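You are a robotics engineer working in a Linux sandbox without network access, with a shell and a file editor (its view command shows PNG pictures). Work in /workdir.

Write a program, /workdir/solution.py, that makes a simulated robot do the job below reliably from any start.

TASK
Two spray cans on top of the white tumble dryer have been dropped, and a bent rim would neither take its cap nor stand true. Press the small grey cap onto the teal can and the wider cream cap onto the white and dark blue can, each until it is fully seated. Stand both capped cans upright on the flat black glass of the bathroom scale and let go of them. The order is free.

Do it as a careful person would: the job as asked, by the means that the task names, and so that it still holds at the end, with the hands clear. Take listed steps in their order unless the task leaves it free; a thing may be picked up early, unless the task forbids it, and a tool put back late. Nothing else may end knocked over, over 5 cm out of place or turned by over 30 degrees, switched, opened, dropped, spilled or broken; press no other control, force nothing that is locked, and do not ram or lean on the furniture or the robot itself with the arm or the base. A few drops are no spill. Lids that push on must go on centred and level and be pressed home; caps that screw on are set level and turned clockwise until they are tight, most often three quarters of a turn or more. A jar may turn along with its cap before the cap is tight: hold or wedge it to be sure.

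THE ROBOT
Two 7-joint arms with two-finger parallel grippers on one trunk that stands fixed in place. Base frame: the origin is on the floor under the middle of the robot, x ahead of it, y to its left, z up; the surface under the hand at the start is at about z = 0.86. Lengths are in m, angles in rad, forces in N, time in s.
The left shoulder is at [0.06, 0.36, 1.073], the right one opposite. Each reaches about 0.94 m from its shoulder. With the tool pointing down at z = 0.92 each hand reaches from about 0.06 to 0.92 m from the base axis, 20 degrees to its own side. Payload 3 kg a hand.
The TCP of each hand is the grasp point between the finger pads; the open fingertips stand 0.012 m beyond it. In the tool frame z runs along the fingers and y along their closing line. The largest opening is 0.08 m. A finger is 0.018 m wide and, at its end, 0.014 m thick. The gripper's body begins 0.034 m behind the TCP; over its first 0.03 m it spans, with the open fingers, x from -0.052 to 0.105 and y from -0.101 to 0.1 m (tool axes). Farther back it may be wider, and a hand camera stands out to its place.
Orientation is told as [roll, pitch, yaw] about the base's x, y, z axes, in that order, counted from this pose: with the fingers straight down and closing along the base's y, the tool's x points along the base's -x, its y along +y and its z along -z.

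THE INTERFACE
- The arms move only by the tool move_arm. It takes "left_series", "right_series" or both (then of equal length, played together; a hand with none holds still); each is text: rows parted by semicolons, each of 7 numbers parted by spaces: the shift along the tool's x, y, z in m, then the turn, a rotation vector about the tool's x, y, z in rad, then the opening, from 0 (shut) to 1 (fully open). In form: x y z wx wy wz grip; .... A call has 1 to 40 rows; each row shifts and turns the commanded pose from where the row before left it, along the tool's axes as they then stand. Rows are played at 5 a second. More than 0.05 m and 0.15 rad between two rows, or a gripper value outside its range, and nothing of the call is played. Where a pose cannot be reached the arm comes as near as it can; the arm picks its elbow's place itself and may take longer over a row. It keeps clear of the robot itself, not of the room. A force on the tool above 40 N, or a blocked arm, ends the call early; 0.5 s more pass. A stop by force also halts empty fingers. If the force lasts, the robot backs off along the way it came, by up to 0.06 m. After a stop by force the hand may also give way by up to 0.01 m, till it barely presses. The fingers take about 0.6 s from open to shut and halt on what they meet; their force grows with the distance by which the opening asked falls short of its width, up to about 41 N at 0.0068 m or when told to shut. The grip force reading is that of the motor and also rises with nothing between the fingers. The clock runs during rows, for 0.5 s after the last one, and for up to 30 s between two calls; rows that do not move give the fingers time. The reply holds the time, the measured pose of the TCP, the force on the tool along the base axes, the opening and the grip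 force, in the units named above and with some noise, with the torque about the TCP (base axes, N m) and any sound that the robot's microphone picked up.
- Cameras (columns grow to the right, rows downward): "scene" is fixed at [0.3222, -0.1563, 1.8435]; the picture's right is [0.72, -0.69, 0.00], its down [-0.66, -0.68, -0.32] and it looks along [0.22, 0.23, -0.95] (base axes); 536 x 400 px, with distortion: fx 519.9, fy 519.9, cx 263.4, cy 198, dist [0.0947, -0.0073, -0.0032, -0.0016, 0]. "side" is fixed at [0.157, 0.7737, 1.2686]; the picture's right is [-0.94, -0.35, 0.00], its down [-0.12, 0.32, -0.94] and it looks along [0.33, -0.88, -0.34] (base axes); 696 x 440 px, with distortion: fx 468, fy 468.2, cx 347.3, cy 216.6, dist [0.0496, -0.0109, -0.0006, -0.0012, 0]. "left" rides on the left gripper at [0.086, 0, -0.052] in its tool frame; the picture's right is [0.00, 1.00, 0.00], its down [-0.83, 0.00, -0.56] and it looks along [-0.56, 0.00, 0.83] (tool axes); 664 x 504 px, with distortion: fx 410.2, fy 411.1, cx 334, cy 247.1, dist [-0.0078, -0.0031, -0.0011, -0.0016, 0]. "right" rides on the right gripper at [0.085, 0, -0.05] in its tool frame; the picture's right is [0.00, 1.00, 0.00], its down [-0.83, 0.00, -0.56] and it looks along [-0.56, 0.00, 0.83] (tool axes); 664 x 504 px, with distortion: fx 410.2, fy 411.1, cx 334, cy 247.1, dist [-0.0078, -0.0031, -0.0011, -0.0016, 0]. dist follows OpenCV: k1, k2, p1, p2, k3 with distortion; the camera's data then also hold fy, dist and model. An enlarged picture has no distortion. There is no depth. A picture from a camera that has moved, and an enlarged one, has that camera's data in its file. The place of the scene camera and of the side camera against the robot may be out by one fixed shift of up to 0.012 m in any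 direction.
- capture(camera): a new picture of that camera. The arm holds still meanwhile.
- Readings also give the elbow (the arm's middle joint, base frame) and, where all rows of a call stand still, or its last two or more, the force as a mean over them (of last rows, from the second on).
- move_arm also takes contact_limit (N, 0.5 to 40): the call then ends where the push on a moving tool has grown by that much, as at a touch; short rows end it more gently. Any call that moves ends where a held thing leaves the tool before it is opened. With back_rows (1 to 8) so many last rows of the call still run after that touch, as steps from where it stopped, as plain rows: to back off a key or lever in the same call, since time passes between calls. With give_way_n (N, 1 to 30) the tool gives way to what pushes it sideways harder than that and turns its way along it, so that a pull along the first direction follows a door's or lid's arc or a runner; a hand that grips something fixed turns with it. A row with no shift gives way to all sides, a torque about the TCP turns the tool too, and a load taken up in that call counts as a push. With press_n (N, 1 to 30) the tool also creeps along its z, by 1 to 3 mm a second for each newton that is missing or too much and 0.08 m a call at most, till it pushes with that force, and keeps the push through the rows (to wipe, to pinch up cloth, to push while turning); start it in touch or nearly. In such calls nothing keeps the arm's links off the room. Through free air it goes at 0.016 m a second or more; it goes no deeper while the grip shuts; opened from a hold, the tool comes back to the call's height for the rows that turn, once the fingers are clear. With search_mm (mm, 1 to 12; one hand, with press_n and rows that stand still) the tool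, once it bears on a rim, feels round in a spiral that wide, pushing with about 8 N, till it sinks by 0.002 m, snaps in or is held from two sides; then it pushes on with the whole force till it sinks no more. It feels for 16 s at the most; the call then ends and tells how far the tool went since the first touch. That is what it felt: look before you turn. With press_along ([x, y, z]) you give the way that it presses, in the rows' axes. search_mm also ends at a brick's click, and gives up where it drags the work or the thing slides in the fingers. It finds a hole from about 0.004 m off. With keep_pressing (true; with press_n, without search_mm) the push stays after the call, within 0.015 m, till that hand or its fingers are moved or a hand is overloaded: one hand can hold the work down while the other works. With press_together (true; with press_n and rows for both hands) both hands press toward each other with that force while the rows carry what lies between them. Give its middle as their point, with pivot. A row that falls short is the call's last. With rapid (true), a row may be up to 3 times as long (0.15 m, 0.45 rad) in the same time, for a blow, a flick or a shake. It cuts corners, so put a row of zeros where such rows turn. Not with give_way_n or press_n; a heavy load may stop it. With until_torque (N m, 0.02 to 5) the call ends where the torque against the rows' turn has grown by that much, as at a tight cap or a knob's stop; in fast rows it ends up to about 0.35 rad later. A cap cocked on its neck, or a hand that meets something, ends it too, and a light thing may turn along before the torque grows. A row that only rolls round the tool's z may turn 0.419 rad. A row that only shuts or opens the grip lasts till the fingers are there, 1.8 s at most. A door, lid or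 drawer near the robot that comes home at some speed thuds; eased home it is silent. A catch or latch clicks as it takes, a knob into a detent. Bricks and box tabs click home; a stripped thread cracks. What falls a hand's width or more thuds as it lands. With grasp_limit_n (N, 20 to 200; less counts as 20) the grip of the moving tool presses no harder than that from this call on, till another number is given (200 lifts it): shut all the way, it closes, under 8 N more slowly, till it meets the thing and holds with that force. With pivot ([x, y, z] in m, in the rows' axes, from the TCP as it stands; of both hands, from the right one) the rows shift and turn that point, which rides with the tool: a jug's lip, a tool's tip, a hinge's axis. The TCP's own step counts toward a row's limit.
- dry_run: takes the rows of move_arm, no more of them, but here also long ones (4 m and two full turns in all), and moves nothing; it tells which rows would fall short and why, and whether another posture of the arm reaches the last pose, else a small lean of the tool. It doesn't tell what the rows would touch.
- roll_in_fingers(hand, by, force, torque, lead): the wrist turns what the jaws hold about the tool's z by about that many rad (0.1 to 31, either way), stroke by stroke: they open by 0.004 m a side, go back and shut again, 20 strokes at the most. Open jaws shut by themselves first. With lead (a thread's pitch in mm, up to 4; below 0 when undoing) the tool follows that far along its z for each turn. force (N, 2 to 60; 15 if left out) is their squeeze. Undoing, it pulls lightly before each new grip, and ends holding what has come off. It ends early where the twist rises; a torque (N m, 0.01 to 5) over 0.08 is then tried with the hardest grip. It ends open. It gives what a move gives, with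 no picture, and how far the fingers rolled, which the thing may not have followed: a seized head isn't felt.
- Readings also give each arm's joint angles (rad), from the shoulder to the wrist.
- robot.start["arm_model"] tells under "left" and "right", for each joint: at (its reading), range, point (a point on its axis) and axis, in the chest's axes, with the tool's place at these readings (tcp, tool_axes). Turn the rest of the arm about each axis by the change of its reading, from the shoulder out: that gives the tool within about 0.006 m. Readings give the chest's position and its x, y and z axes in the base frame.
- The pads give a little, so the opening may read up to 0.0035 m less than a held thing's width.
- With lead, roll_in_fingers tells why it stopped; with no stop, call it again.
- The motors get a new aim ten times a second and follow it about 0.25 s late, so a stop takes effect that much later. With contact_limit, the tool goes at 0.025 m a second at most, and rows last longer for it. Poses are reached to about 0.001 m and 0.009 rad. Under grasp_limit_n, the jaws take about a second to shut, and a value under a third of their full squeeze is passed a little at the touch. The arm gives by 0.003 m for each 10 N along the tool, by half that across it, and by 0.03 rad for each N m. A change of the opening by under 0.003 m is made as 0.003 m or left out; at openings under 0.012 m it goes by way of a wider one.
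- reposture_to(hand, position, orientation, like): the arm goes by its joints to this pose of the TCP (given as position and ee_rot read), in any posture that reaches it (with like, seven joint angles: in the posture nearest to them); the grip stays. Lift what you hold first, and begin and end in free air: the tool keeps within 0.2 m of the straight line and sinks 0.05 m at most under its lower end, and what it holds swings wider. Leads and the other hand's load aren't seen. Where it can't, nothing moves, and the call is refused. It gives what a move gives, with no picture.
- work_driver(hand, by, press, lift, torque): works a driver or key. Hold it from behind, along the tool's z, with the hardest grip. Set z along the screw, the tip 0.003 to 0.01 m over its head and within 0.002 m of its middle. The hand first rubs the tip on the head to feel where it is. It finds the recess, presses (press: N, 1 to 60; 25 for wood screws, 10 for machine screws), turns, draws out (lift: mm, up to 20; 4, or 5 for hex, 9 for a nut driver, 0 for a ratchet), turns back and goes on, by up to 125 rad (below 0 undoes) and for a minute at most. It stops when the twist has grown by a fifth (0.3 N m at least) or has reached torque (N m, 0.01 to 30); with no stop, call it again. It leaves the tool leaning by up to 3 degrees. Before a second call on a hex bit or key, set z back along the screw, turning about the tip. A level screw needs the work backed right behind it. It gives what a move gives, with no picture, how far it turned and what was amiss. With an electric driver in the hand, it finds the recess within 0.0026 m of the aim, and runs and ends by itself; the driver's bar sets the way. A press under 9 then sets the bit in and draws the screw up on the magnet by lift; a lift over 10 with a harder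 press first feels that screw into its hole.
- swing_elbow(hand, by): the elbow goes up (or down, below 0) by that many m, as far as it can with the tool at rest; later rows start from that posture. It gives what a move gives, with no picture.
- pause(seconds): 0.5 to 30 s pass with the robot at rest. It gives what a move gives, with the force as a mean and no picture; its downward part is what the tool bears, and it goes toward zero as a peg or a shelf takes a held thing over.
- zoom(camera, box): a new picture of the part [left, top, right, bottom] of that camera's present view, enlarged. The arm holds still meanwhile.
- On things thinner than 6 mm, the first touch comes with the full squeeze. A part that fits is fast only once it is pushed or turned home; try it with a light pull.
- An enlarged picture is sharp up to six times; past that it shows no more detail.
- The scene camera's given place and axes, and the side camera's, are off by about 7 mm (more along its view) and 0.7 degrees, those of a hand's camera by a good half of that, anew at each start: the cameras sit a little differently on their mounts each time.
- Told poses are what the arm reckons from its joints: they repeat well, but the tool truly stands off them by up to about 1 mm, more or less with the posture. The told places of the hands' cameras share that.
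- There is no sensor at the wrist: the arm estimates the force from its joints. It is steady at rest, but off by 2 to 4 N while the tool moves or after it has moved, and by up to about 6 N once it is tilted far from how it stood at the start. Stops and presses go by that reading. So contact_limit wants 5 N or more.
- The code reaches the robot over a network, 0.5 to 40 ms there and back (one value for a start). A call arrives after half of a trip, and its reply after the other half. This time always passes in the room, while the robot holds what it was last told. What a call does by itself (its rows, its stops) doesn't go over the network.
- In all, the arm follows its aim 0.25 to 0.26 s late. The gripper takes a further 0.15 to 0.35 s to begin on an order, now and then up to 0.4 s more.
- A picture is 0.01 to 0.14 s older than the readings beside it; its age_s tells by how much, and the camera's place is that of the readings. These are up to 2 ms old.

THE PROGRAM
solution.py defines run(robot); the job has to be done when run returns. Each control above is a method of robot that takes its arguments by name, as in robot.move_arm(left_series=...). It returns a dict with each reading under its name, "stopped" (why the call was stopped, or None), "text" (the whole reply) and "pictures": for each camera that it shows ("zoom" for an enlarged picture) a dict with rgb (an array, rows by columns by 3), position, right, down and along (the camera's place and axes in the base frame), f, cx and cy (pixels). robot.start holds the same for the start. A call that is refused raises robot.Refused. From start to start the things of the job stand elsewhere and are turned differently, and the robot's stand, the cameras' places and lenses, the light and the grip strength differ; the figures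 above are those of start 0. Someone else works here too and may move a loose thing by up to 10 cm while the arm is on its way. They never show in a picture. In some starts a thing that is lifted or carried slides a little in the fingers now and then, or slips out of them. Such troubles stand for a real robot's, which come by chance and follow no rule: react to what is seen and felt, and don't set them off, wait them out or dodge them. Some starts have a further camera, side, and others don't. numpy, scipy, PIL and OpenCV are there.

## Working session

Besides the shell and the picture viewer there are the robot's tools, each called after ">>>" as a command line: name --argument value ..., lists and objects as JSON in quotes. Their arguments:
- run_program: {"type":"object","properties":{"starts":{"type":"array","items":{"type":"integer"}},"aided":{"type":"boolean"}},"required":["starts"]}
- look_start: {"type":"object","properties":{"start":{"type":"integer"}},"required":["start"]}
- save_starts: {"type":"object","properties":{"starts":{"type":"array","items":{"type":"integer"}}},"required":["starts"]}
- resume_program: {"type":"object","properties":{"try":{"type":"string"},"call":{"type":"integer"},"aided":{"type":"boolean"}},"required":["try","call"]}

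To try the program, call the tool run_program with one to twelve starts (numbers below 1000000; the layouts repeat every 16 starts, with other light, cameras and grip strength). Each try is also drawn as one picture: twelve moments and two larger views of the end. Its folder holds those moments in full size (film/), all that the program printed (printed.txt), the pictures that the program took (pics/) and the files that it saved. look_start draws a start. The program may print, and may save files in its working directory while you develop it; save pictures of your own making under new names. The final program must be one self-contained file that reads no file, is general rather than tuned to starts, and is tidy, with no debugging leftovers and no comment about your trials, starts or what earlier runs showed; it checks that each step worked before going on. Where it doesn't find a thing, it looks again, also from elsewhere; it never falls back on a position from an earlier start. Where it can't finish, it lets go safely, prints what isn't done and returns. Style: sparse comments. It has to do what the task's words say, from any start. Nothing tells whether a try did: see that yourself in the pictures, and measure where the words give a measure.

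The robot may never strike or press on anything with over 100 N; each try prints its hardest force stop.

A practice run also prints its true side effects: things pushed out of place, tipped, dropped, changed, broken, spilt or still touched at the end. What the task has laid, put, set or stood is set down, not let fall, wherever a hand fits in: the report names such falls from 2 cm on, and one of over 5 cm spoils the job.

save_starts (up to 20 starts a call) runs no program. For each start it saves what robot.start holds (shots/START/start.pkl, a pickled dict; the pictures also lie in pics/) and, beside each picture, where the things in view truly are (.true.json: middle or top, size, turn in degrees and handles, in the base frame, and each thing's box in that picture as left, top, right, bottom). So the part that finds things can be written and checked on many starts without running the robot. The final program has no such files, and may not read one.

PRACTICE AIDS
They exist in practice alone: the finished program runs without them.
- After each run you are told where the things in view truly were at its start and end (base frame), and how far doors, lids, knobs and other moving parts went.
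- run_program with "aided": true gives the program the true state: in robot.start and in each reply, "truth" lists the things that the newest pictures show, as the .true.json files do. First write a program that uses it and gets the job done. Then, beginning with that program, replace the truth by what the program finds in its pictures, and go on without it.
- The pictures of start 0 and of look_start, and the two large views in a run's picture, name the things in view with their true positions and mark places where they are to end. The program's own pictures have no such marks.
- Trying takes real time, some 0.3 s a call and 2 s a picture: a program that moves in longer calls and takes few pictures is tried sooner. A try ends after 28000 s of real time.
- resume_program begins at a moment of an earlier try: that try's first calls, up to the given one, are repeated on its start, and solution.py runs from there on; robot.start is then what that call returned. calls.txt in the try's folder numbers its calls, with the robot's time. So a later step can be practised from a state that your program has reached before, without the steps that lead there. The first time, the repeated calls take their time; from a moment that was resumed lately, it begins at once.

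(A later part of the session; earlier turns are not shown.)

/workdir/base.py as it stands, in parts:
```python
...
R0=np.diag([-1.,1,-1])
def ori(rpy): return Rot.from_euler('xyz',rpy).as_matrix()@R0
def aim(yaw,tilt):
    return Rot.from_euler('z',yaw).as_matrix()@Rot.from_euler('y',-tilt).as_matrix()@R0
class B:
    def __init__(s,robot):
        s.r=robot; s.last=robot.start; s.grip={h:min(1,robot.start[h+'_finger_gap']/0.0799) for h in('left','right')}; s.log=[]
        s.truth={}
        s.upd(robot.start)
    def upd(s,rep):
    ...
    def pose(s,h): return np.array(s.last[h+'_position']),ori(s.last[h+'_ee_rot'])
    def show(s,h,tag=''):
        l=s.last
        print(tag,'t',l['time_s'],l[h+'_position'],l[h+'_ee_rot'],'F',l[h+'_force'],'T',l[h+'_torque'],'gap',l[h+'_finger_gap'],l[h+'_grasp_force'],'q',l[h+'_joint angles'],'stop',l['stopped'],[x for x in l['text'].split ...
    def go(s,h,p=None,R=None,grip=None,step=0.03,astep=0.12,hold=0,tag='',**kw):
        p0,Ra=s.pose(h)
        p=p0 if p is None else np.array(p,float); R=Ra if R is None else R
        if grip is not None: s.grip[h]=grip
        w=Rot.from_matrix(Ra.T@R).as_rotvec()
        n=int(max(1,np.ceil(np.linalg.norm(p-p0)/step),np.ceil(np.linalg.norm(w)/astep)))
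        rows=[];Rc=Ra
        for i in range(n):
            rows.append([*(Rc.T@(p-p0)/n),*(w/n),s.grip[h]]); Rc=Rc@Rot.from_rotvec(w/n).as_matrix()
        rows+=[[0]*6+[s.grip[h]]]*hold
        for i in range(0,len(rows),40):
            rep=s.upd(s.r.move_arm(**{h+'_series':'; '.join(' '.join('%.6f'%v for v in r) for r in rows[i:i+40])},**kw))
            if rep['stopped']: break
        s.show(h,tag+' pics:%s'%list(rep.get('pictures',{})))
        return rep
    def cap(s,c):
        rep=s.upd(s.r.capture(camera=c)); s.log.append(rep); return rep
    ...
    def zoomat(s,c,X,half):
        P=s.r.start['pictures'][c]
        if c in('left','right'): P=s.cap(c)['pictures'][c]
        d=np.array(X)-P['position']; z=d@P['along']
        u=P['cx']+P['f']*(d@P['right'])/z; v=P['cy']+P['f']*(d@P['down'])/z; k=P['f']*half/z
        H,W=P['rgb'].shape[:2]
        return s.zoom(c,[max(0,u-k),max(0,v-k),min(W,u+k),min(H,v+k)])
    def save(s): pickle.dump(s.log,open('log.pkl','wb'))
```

View /workdir/m.png

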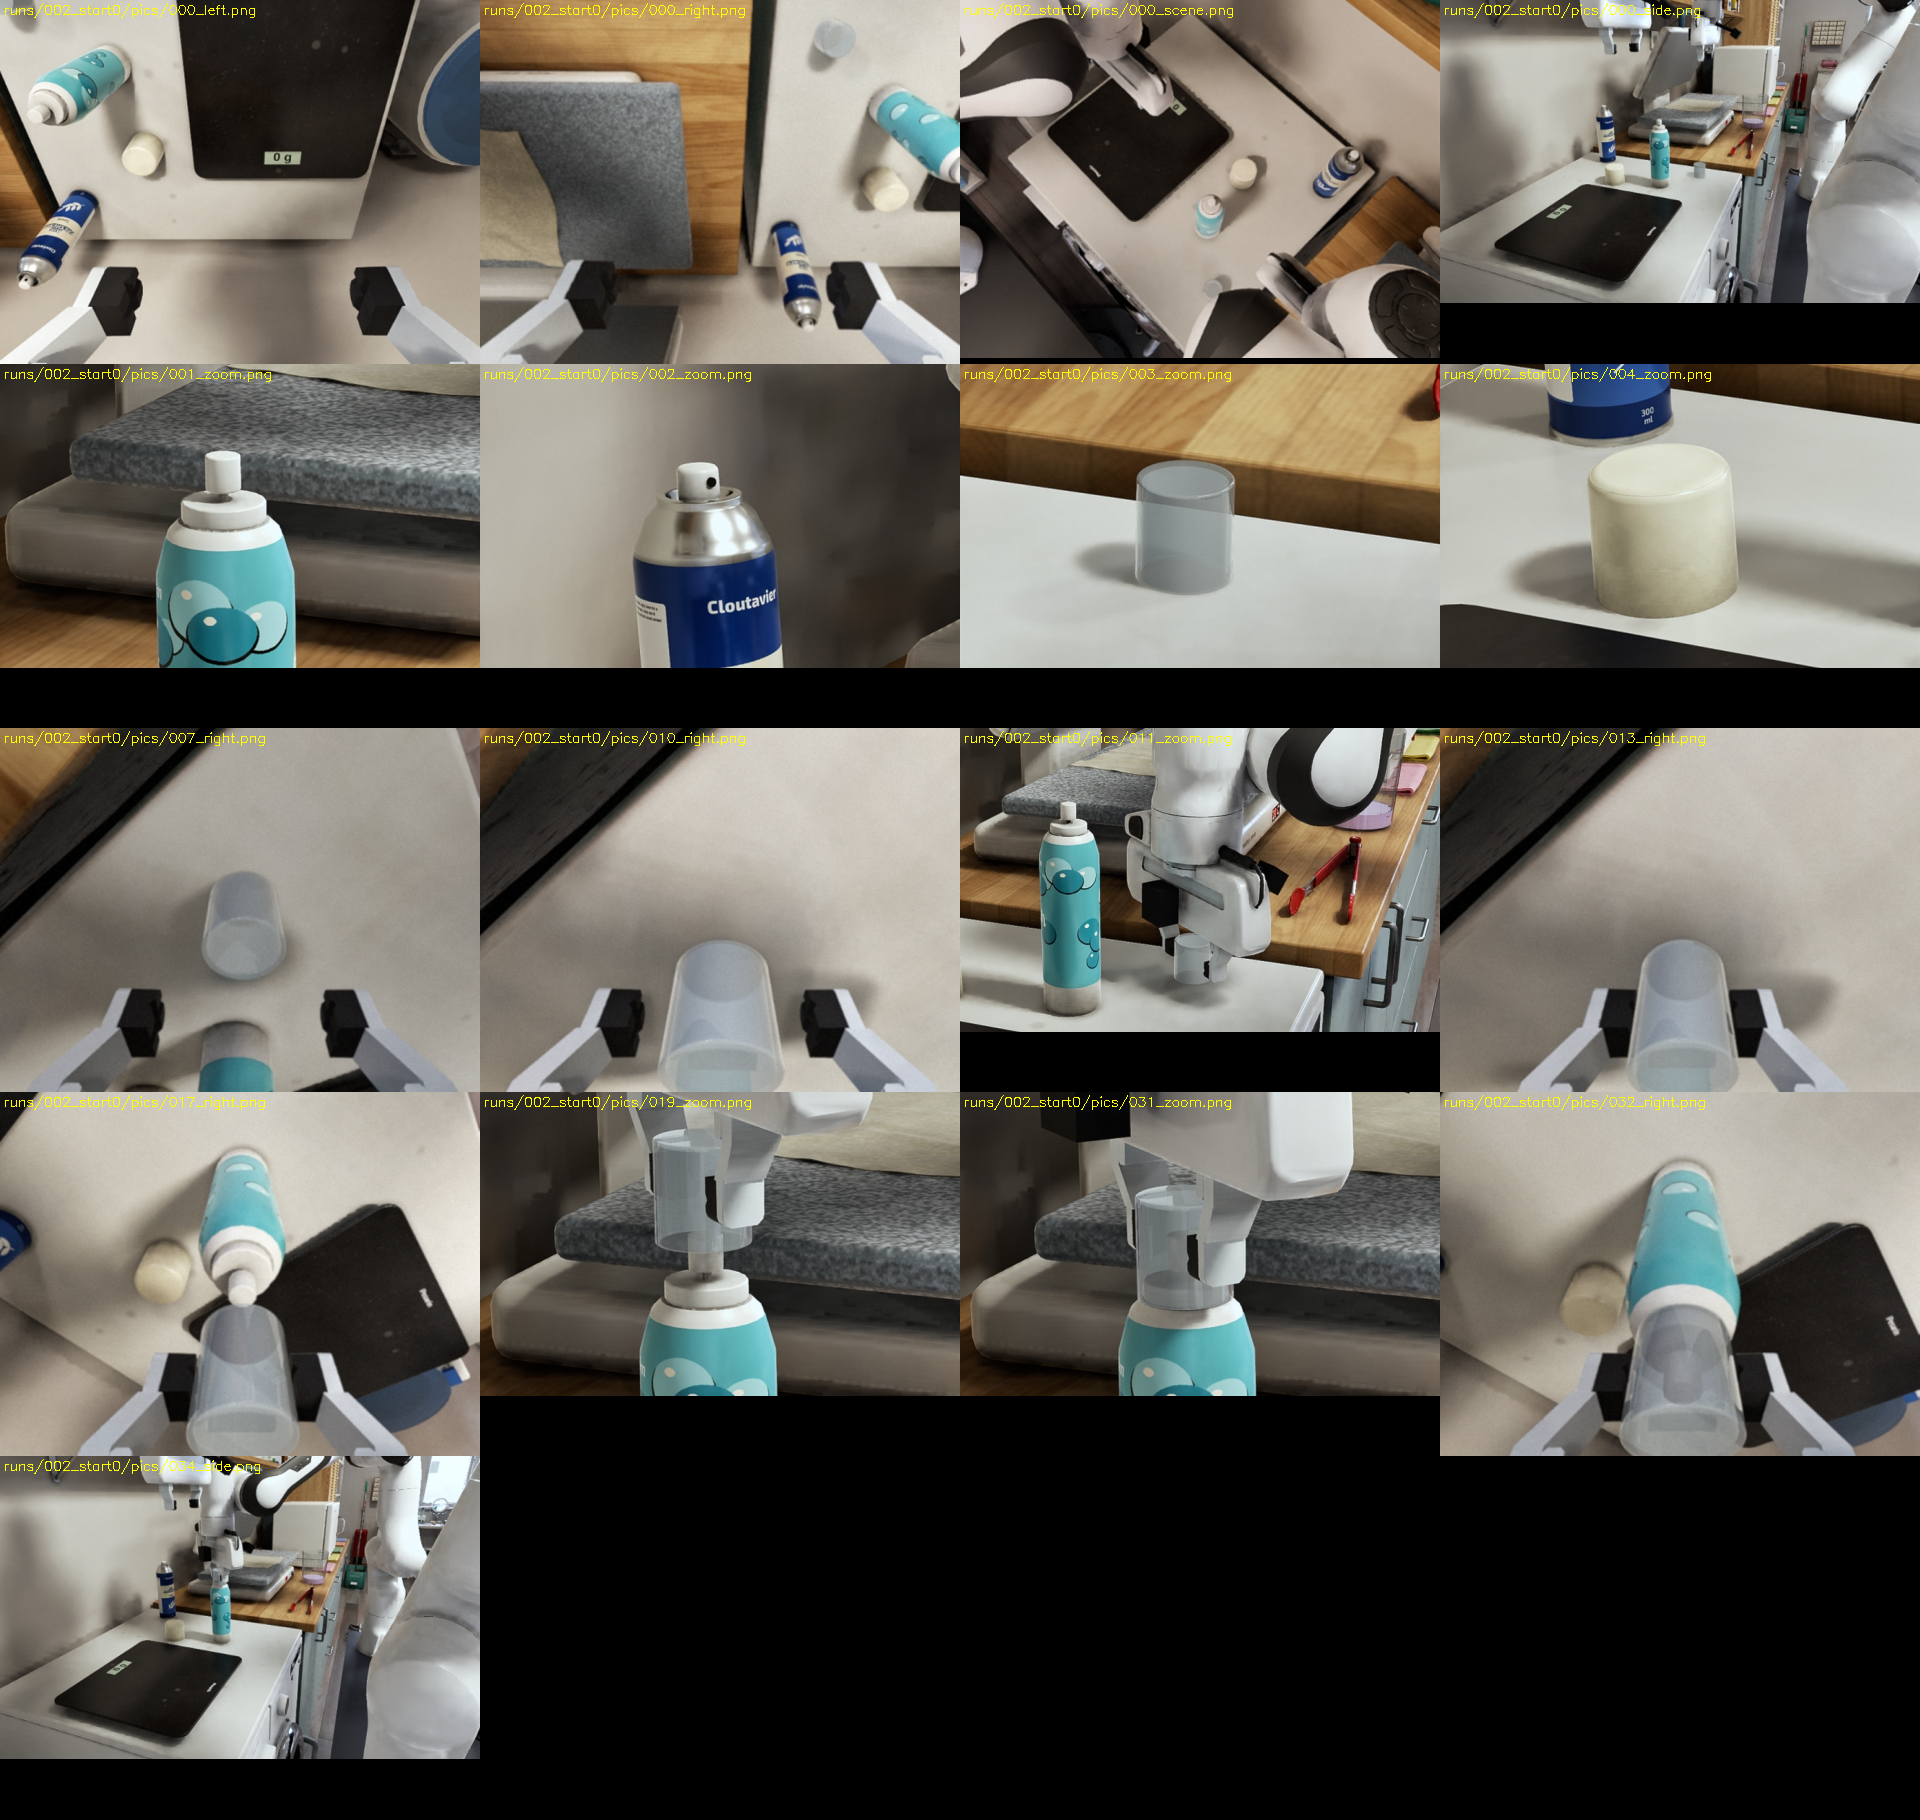

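```bash
cd /workdir; python3 - <<'E'
s=open('base.py').read()
s=s.replace("        s.truth={}\n","        s.truth={}; s.cmd={h:s.pose(h) for h in('left','right')}\n")
s=s.replace("p0,Ra=s.pose(h)\n        p=","p0,Ra=s.cmd[h]\n        p=")
s=s.replace("        s.show(h,tag+' pics:%s'%list(rep.get('pictures',{})))","        s.cmd[h]=s.pose(h) if rep['stopped'] else (p,R)\n        s.show(h,tag)")
s=s.replace("if not x.startswith(('left_','right_','chest','time_s'))","if not x.startswith(('left_','right_','chest','time_s')) and 'joints allow' not in x")
s=s.replace("def aim(yaw,tilt):\n    return Rot.from_euler('z',yaw).as_matrix()@Rot.from_euler('y',-tilt).as_matrix()@R0","def aim(yaw,tilt,roll=0):\n    return Rot.from_euler('z',yaw).as_matrix()@Rot.from_euler('y',-tilt).as_matrix()@R0@Rot.from_euler('z',roll).as_matrix()")
open('base.py','w').write(s)
E
cat base.py > solution.py; cat >> solution.py <<'E'
def run(robot):
    b=B(robot); h='right'
    blue=np.array(b.truth['air freshener can']['centre']); lid=np.array(b.truth['lid']['centre'])
    # room pictures from left hand
    b.go('left',[0.40,0.35,1.25],aim(0,0.9)); b.cap('left')
    b.go('left',[0.40,0.10,1.25],aim(-0.3,0.9)); b.cap('left')
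    b.go('left',[0.40,0.10,1.40],aim(-0.5,0.9)); b.cap('left')
    b.go('left',[0.40,0.35,1.25],aim(0.5,0.7)); b.cap('left')
    b.go('left',[0.35,0.50,1.25],aim(-1.0,0.9)); b.cap('left')
    b.go('left',[0.30,0.50,1.45],aim(0,0.0))
    for r in (0.36,0.36-1.57,0.36-3.14):
        b.go(h,[0.5,-0.05,1.15],aim(-r+0.72,0)) if r>0 else b.go(h,[0.5,-0.05,1.15],aim(-r+0.72,0))
        b.zoomat('side',[0.45,-0.05,1.27],0.19)
        b.cap('scene')
    b.save()
E
```

```text
(no output)
```

>>> run_program --starts '[0]' --aided true

```text
start 0: the program ran to its end; ended at 24 s after 20 calls; force stops 0; side effects: none; picture: runs/003_start0/film.png
truly, at the start (base frame, m): air freshener bottle middle [0.508, -0.017, 0.94], turned 97.0 degrees; bathroom scale pan top [0.526, 0.24, 0.874], turned 90.0 degrees; air freshener can middle [0.761, -0.134, 0.947], turned -110.0 degrees; air freshener nozzle middle [0.508, -0.017, 1.041], slid to -0.0 (shut 0.0, open 0.004); air freshener cap middle [0.42, -0.12, 0.87], turned 90.0 degrees; bathroom scale middle [0.544, 0.24, 0.862], turned 90.0 degrees; laundry tongs middle [0.31, -0.424, 0.875], turned 90.0 degrees; ironing press lid middle [0.672, -0.6, 1.165], turned to 61.7 degrees (shut 0.0, open 62.0); lid middle [0.644, 0.01, 0.876], turned 90.0 degrees; hand wash bottle middle [0.758, -0.073, 1.495], turned -82.0 degrees; linen napkin middle [0.596, -0.596, 0.971], its own corners [[0.711, -0.725, 0.971], [0.72, -0.491, 0.972], [0.498, -0.476, 0.971], [0.488, -0.711, 0.972]], 100% lying open
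truly, at the end (base frame, m): air freshener bottle middle [0.508, -0.017, 0.94], turned 97.0 degrees; bathroom scale pan top [0.526, 0.24, 0.874], turned 90.0 degrees; air freshener can middle [0.761, -0.134, 0.947], turned -110.0 degrees; air freshener nozzle middle [0.508, -0.017, 1.041], slid to -0.0 (shut 0.0, open 0.004); air freshener cap middle [0.42, -0.12, 0.87], turned 90.0 degrees; lid middle [0.644, 0.01, 0.876], turned 90.0 degrees; bathroom scale middle [0.544, 0.24, 0.862], turned 90.0 degrees; hand wash bottle middle [0.758, -0.073, 1.495], turned -82.0 degrees; tumble dryer power button middle [0.294, -0.04, 0.76], slid to -0.0 (shut 0.0, open 0.002)
truly, parts that move: air freshener nozzle slides from 0 (shut) to 4 (open) mm: -0 at the start, -0 to -0 on the way, -0 at the end; ironing press lid turns from 0 (shut) to 62 (open) degrees: 61.7 at the start, 61.7 to 61.7 on the way, 61.7 at the end; hand wash pump slides from 0 (shut) to 12 (open) mm: -0 at the start, -0 to -0 on the way, -0 at the end; tumble dryer power button slides from 0 (shut) to 2 (open) mm: -0 at the start, -0 to -0 on the way, -0 at the end
 t 2.4 [0.3996, 0.3502, 1.2499] [0.0, -0.897, -0.003] F [-3.3, -1.4, 1.3] T [-0.08, -0.02, 0.38] gap 0.0799 0.1 q [0.106, -1.211, -0.065, 2.866, -0.182, 0.595, 0.154] stop None []
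 t 4.9 [0.3989, 0.0997, 1.25] [0.004, -0.899, -0.306] F [-2.4, 1.3, 2.2] T [-0.21, 0.26, 0.08] gap 0.0799 0.1 q [0.321, -0.874, 0.342, 2.679, -0.052, 0.447, 0.398] stop None []
 t 6.5 [0.3994, 0.0996, 1.4007] [0.005, -0.9, -0.508] F [-1.9, 0.2, 1.0] T [-0.44, 0.07, 0.08] gap 0.0799 0.0 q [0.483, -0.799, 0.136, 2.295, 0.0, 0.744, 0.12] stop None []
 t 9.1 [0.3997, 0.351, 1.2499] [-0.005, -0.698, 0.501] F [-3.9, -2.0, 1.3] T [0.03, -0.07, 0.2] gap 0.0799 0.1 q [-0.086, -1.072, 0.197, 2.67, -0.216, 0.937, 0.639] stop None []
 t 12.3 [0.3501, 0.4994, 1.2495] [0.002, -0.904, -1.005] F [0.6, -0.2, -0.7] T [-0.4, -0.08, 0.11] gap 0.0799 0.0 q [0.6, -1.482, -0.853, 2.457, -0.222, 1.344, -0.888] stop None []
 t 15.1 [0.3001, 0.5002, 1.4495] [-0.003, 0.0, 0.002] F [-0.3, 0.6, 0.4] T [-0.14, 0.06, -0.01] gap 0.0799 0.1 q [0.302, -0.635, -0.368, 1.553, -0.258, 2.175, -0.147] stop None []
 t 17.3 [0.4998, -0.0496, 1.1504] [-0.005, 0.003, 0.361] F [0.5, -0.6, -1.6] T [0.16, 0.19, 0.02] gap 0.0799 0.0 q [0.265, -0.073, 0.34, 1.944, 0.021, 1.272, 0.237] stop None []
 t 20.7 [0.5001, -0.0501, 1.1506] [-0.002, -0.002, 1.932] F [2.4, 0.5, -0.4] T [-0.11, 0.11, -0.09] gap 0.0799 0.1 q [0.316, -0.077, 0.288, 1.95, 0.023, 1.264, -1.337] stop None []
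 t 24.1 [0.5001, -0.0499, 1.1505] [-0.002, 0.0, -2.777] F [0.9, 1.3, -1.1] T [-0.13, 0.2, 0.06] gap 0.0799 0.1 q [0.368, -0.075, 0.237, 1.95, 0.021, 1.264, -2.908] stop None []
```

```bash
cd /workdir; cat > grid.py <<'E'
import pickle,cv2,numpy as np
def proj(P,X):
    d=np.atleast_2d(X)-P['position']; z=d@P['along']
    x=d@P['right']/z; y=d@P['down']/z
    if 'dist' in P:
        k1,k2,p1,p2,k3=P['dist']; r=x*x+y*y; g=1+k1*r+k2*r*r
        x,y=x*g+2*p1*x*y+p2*(r+2*x*x), y*g+p1*(r+2*y*y)+2*p2*x*y
    return np.c_[P['cx']+P['f']*x,P['cy']+P.get('fy',P['f'])*y]
def ray(P,u,v):
    K=np.array([[P['f'],0,P['cx']],[0,P.get('fy',P['f']),P['cy']],[0,0,1]])
    x,y=cv2.undistortPoints(np.array([[[u,v]]],float),K,np.array(P.get('dist',np.zeros(5))))[0,0]
    d=P['along']+x*P['right']+y*P['down']; return d/np.linalg.norm(d)
def hit(P,u,v,ax,val):
    d=ray(P,u,v); return P['position']+d*(val-P['position'][ax])/d[ax]
def pics(run):
    return [(c,p,r) for r in pickle.load(open(run+'/log.pkl','rb')) for c,p in r['pictures'].items()]
E
python3 - <<'E'
from grid import *
ps=pics('runs/003_start0')
print([(c,p['rgb'].shape) for c,p,r in ps]); print({k:v for k,v in ps[5][1].items() if k!='rgb'})
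ims=[p['rgb'][...,::-1].copy() for c,p,r in ps[:5]]+[np.zeros((504,664,3),np.uint8)]
cv2.imwrite('m.png',np.vstack([np.hstack(ims[:3]),np.hstack(ims[3:])]))
ims=[p['rgb'][...,::-1].copy() for c,p,r in ps if c=='zoom']
cv2.imwrite('m2.png',np.hstack(ims))
E
```

```text
[('left', (504, 664, 3)), ('left', (504, 664, 3)), ('left', (504, 664, 3)), ('left', (504, 664, 3)), ('left', (504, 664, 3)), ('zoom', (441, 696, 3)), ('scene', (400, 536, 3)), ('zoom', (441, 696, 3)), ('scene', (400, 536, 3)), ('zoom', (441, 696, 3)), ('scene', (400, 536, 3))]
{'position': array([0.157 , 0.7737, 1.2686]), 'right': array([-0.9358, -0.3525,  0.    ]), 'down': array([-0.1191,  0.3163, -0.9411]), 'along': array([ 0.3317, -0.8808, -0.338 ]), 'f': 1348.9, 'cx': 322.8, 'cy': 617.4, 'age_s': 0.067}
```

View /workdir/m.png

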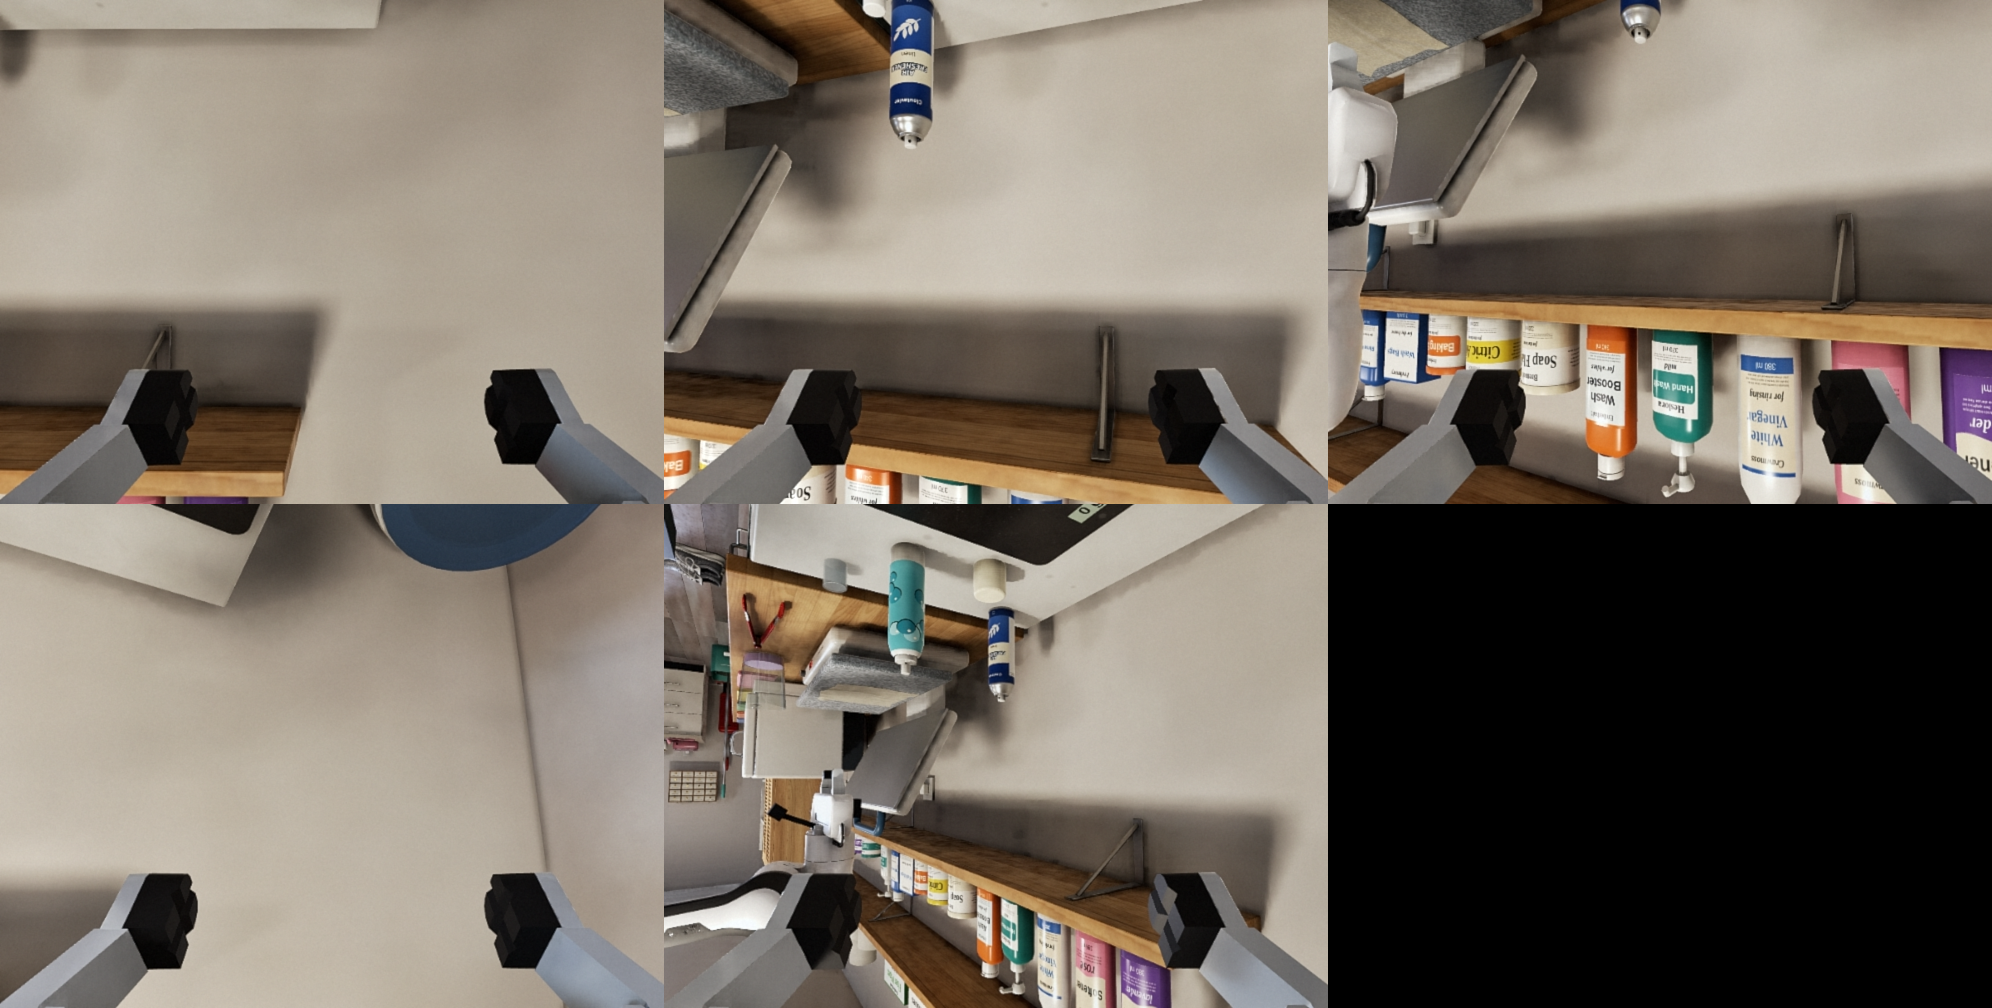

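View /workdir/m2.png

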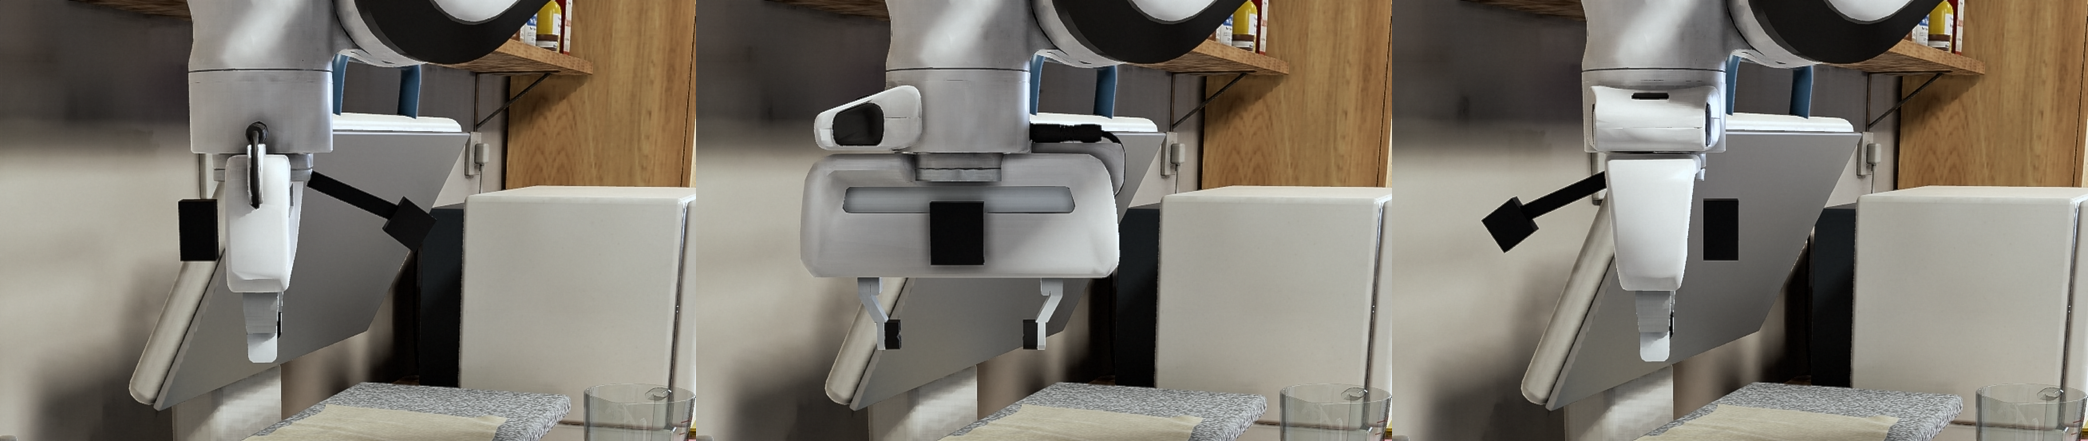

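```bash
cd /workdir; python3 - <<'E'
from grid import *
from base import ori
np.set_printoptions(precision=3,suppress=True)
ps=pics('runs/003_start0')
L=[p for c,p,r in ps[:5]]
def tri(obs):
    A=np.zeros((3,3));b=np.zeros(3)
    for i,u,v in obs:
        d=ray(L[i],u,v);M=np.eye(3)-np.outer(d,d);A+=M;b+=M@L[i]['position']
    X=np.linalg.solve(A,b);return X,[np.round(proj(L[i],X)[0]-(u,v),1) for i,u,v in obs]
print('bracket bottom',tri([(0,167,326),(1,1106-664,326),(2,1845-1328,214),(4,1137-664,819-504)]))
print('bracket front',tri([(1,1101-664,460),(2,1833-1328,308),(4,1075-664,898-504)]))
print('press lid corner',tri([(1,778-664,145),(2,1522-1328,56),(4,948-664,709-504)]))
print('press lid top corner',tri([(1,680-664,349),(2,1452-1328,215),(4,905-664,815-504)]))
print('shelf front under corner',hit(L[0],284,472,2,1.395),hit(L[0],283,496,2,1.42),'back',hit(L[0],300,407,2,1.395))
print('dryer corner',hit(L[0],378,27,2,0.85),hit(L[3],224,606-504,2,0.85),hit(L[4],1032-664,627-504,2,0.85),hit(L[4],751-664,563-504,2,0.85))
print('room corner',hit(L[3],545,870-504,0,0.86))
print('press pad corner',hit(L[4],968-664,660-504,2,0.97),hit(L[4],800-664,700-504,2,0.97))
Z=[(p,r) for c,p,r in ps if c=='zoom']
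def tool(i,u,v,ax):
    p,r=Z[i];R=ori(r['right_ee_rot']);t=np.array(r['right_position']);d=R.T@ray(p,u-696*i,v);o=R.T@(p['position']-t)
    return o-d*o[ax]/d[ax]
for n,u,v in [('tip',262,355),('cam',384,232),('cam',409,252),('cam',435,220),('cam',408,197),('blk',180,260),('blk',180,200),('blk',217,260),('l7',190,152),('l7',333,152),('l7',190,70),('l6',190,0),('hand',228,160),('hand',305,165),('hand',230,280),('hand',296,280)]: print(n,tool(0,u,v,1))
for n,u,v in [('tip',893,349),('tip',1034,349),('hand',805,277),('hand',1118,275),('hand',803,160),('cable',1125,170),('cable',1105,125),('handle',814,112),('handle',814,140),('handle',915,86),('blk',931,203),('blk',983,264),('fing',859,280),('fing',877,322),('fing',1062,282)]: print(n,tool(1,u,v,0))
E
```

```text
bracket bottom (array([0.899, 0.1  , 1.283]), [array([-5.5, -0.1]), array([1.3, 1. ]), array([ 1.5, -0.4]), array([ 2.5, -0.2])])
bracket front (array([0.745, 0.098, 1.396]), [array([-0.6, -1.6]), array([1.2, 1. ]), array([-0.5,  0.3])])
press lid corner (array([ 0.722, -0.307,  1.045]), [array([-2.5,  1.5]), array([ 1.7, -0.9]), array([ 0.1, -0.4])])
press lid top corner (array([ 0.622, -0.314,  1.291]), [array([2.3, 1.6]), array([-2.2,  0.1]), array([ 0.2, -0.9])])
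shelf front under corner [0.701 0.302 1.395] [0.708 0.3   1.42 ] back [0.896 0.3   1.395]
dryer corner [0.877 0.411 0.85 ] [0.873 0.412 0.85 ] [ 0.885 -0.188  0.85 ] [ 0.308 -0.207  0.85 ]
room corner [0.86  1.083 1.238]
press pad corner [ 0.692 -0.151  0.97 ] [ 0.457 -0.8    0.97 ]Traceback (most recent call last):
  File "<stdin>", line 23, in <module>
  File "<stdin>", line 21, in tool
KeyError: 'right_ee_rot'
```

```bash
cd /workdir; python3 - <<'E'
from grid import *
from base import ori
np.set_printoptions(precision=3,suppress=True)
ps=pics('runs/003_start0')
print({k:v for k,v in ps[0][2].items() if k not in('pictures','truth')})
Z=[(p,r) for c,p,r in ps if c=='zoom']
poses=[([0.4998, -0.0496, 1.1504],[-0.005, 0.003, 0.361]),([0.5001, -0.0501, 1.1506],[-0.002, -0.002, 1.932])]
def tool(i,u,v,ax):
    p,r=Z[i];R=ori(poses[i][1]);t=np.array(poses[i][0]);d=R.T@ray(p,u-696*i,v);o=R.T@(p['position']-t)
    return o-d*o[ax]/d[ax]
for n,u,v in [('tip',264,349),('cam',384,232),('cam',409,252),('cam',435,220),('cam',408,197),('blk',180,260),('blk',180,200),('blk',217,260),('l7',190,152),('l7',333,152),('l7',190,70),('l6',190,0),('hand',228,160),('hand',305,165),('hand',230,280),('hand',296,280)]: print(n,tool(0,u,v,1))
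for n,u,v in [('tip',893,349),('tip',1034,349),('hand',805,277),('hand',1118,275),('hand',803,160),('cable',1125,170),('cable',1105,125),('handle',814,112),('handle',814,140),('handle',915,86),('blk',931,203),('blk',983,264),('fing',859,280),('fing',877,322),('fing',1062,282)]: print(n,tool(1,u,v,0))
E
```

```text
{'stopped': None, 'text': 'taken', 'taken': ''}
tip [-0.008  0.     0.015]
cam [ 0.07   0.    -0.059]
cam [ 0.086 -0.    -0.046]
cam [ 0.102  0.    -0.066]
cam [ 0.085  0.    -0.08 ]
blk [-0.061  0.    -0.042]
blk [-0.059  0.    -0.079]
blk [-0.037  0.    -0.042]
l7 [-0.052  0.    -0.107]
l7 [ 0.037  0.    -0.107]
l7 [-0.05   0.    -0.155]
l6 [-0.049  0.    -0.194]
hand [-0.028  0.    -0.102]
hand [ 0.02   0.    -0.099]
hand [-0.029 -0.    -0.029]
hand [ 0.013  0.    -0.029]
tip [ 0.    -0.052  0.015]
tip [0.    0.041 0.015]
hand [ 0.    -0.107 -0.03 ]
hand [ 0.     0.095 -0.032]
hand [ 0.    -0.105 -0.102]
cable [ 0.     0.097 -0.096]
cable [ 0.     0.084 -0.123]
handle [ 0.    -0.096 -0.13 ]
handle [ 0.    -0.097 -0.114]
handle [ 0.    -0.033 -0.145]
blk [ 0.    -0.025 -0.076]
blk [ 0.     0.008 -0.039]
fing [ 0.    -0.072 -0.029]
fing [ 0.    -0.062 -0.002]
fing [ 0.     0.059 -0.028]
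```

```bash
cd /workdir; cat base.py > solution.py; cat >> solution.py <<'E'
def run(robot):
    b=B(robot); h='right'
    rng=np.random.default_rng(int(robot.start['pictures']['scene']['rgb'].sum()))
    def T(n):
        b.cap('side'); t=b.truth[n]; return t['centre'],t['tilt']
    quiet=b.show; b.show=lambda *a:None
    for can,cap,yaw,tilt,roll,zg,zs,dest in(('air freshener bottle','air freshener cap',0.9,0,0,0.875,1.0474,(0.47,0.2)),('air freshener can','lid',0.5,0.6,-np.pi,0.884,1.04,(0.60,0.17))):
        c=np.array(b.truth[can]['centre'])[:2]; k=np.array(b.truth[cap]['centre'])[:2]
        if roll: b.go(h,[0.5,-0.1,1.18],aim(yaw,tilt,roll/2))
        R=aim(yaw,tilt,roll)
        b.go(h,[*k,1.13],R,grip=1)
        b.go(h,[*k,zg+0.06],R); b.cap(h)
        b.go(h,[*k,zg],R); b.cap(h)
        b.go(h,grip=0,hold=2); quiet(h,'grip')
        b.go(h,[*k,1.11],R); b.cap(h)
        a=rng.uniform(0,6.28); m=rng.choice([0.0015,0.0025,0.0035]); off=m*np.array([np.cos(a),np.sin(a)])
        b.go(h,[*(c-0.06*np.array([np.cos(yaw),np.sin(yaw)])),1.11],R); b.cap(h)
        b.go(h,[*(c+off),1.11],R); b.cap(h)
        print('OFF',off.round(4),m,T(cap))
        b.go(h,[*(c+off),zs+0.02],R,hold=2); quiet(h,'above')
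        b.go(h,[*(c+off),zs-0.03],R,step=0.002,contact_limit=6); quiet(h,'touch'); print(T(cap),T(can))
        b.go(h,hold=5,press_n=10); quiet(h,'p10');  b.cmd[h]=b.pose(h);print(T(cap),T(can))
        b.go(h,hold=5,press_n=25); quiet(h,'p25');  b.cmd[h]=b.pose(h);print(T(cap),T(can))
        b.zoomat('side',[*c,1.04],0.06)
        b.go(h,b.cmd[h][0]+[0,0,0.045],R,step=0.01,hold=3); quiet(h,'lift'); print(T(cap),T(can))
        if b.truth[can]['centre'][2]<0.96: return
        z=b.cmd[h][0][2]
        b.go(h,[*dest,z],R,step=0.02)
        b.go(h,[*dest,z-0.04],R,step=0.002,contact_limit=5); quiet(h,'down')
        b.go(h,grip=1,hold=3)
        b.go(h,[*dest,1.15],R);print(T(cap),T(can))
    b.save()
E
```

```text
(no output)
```

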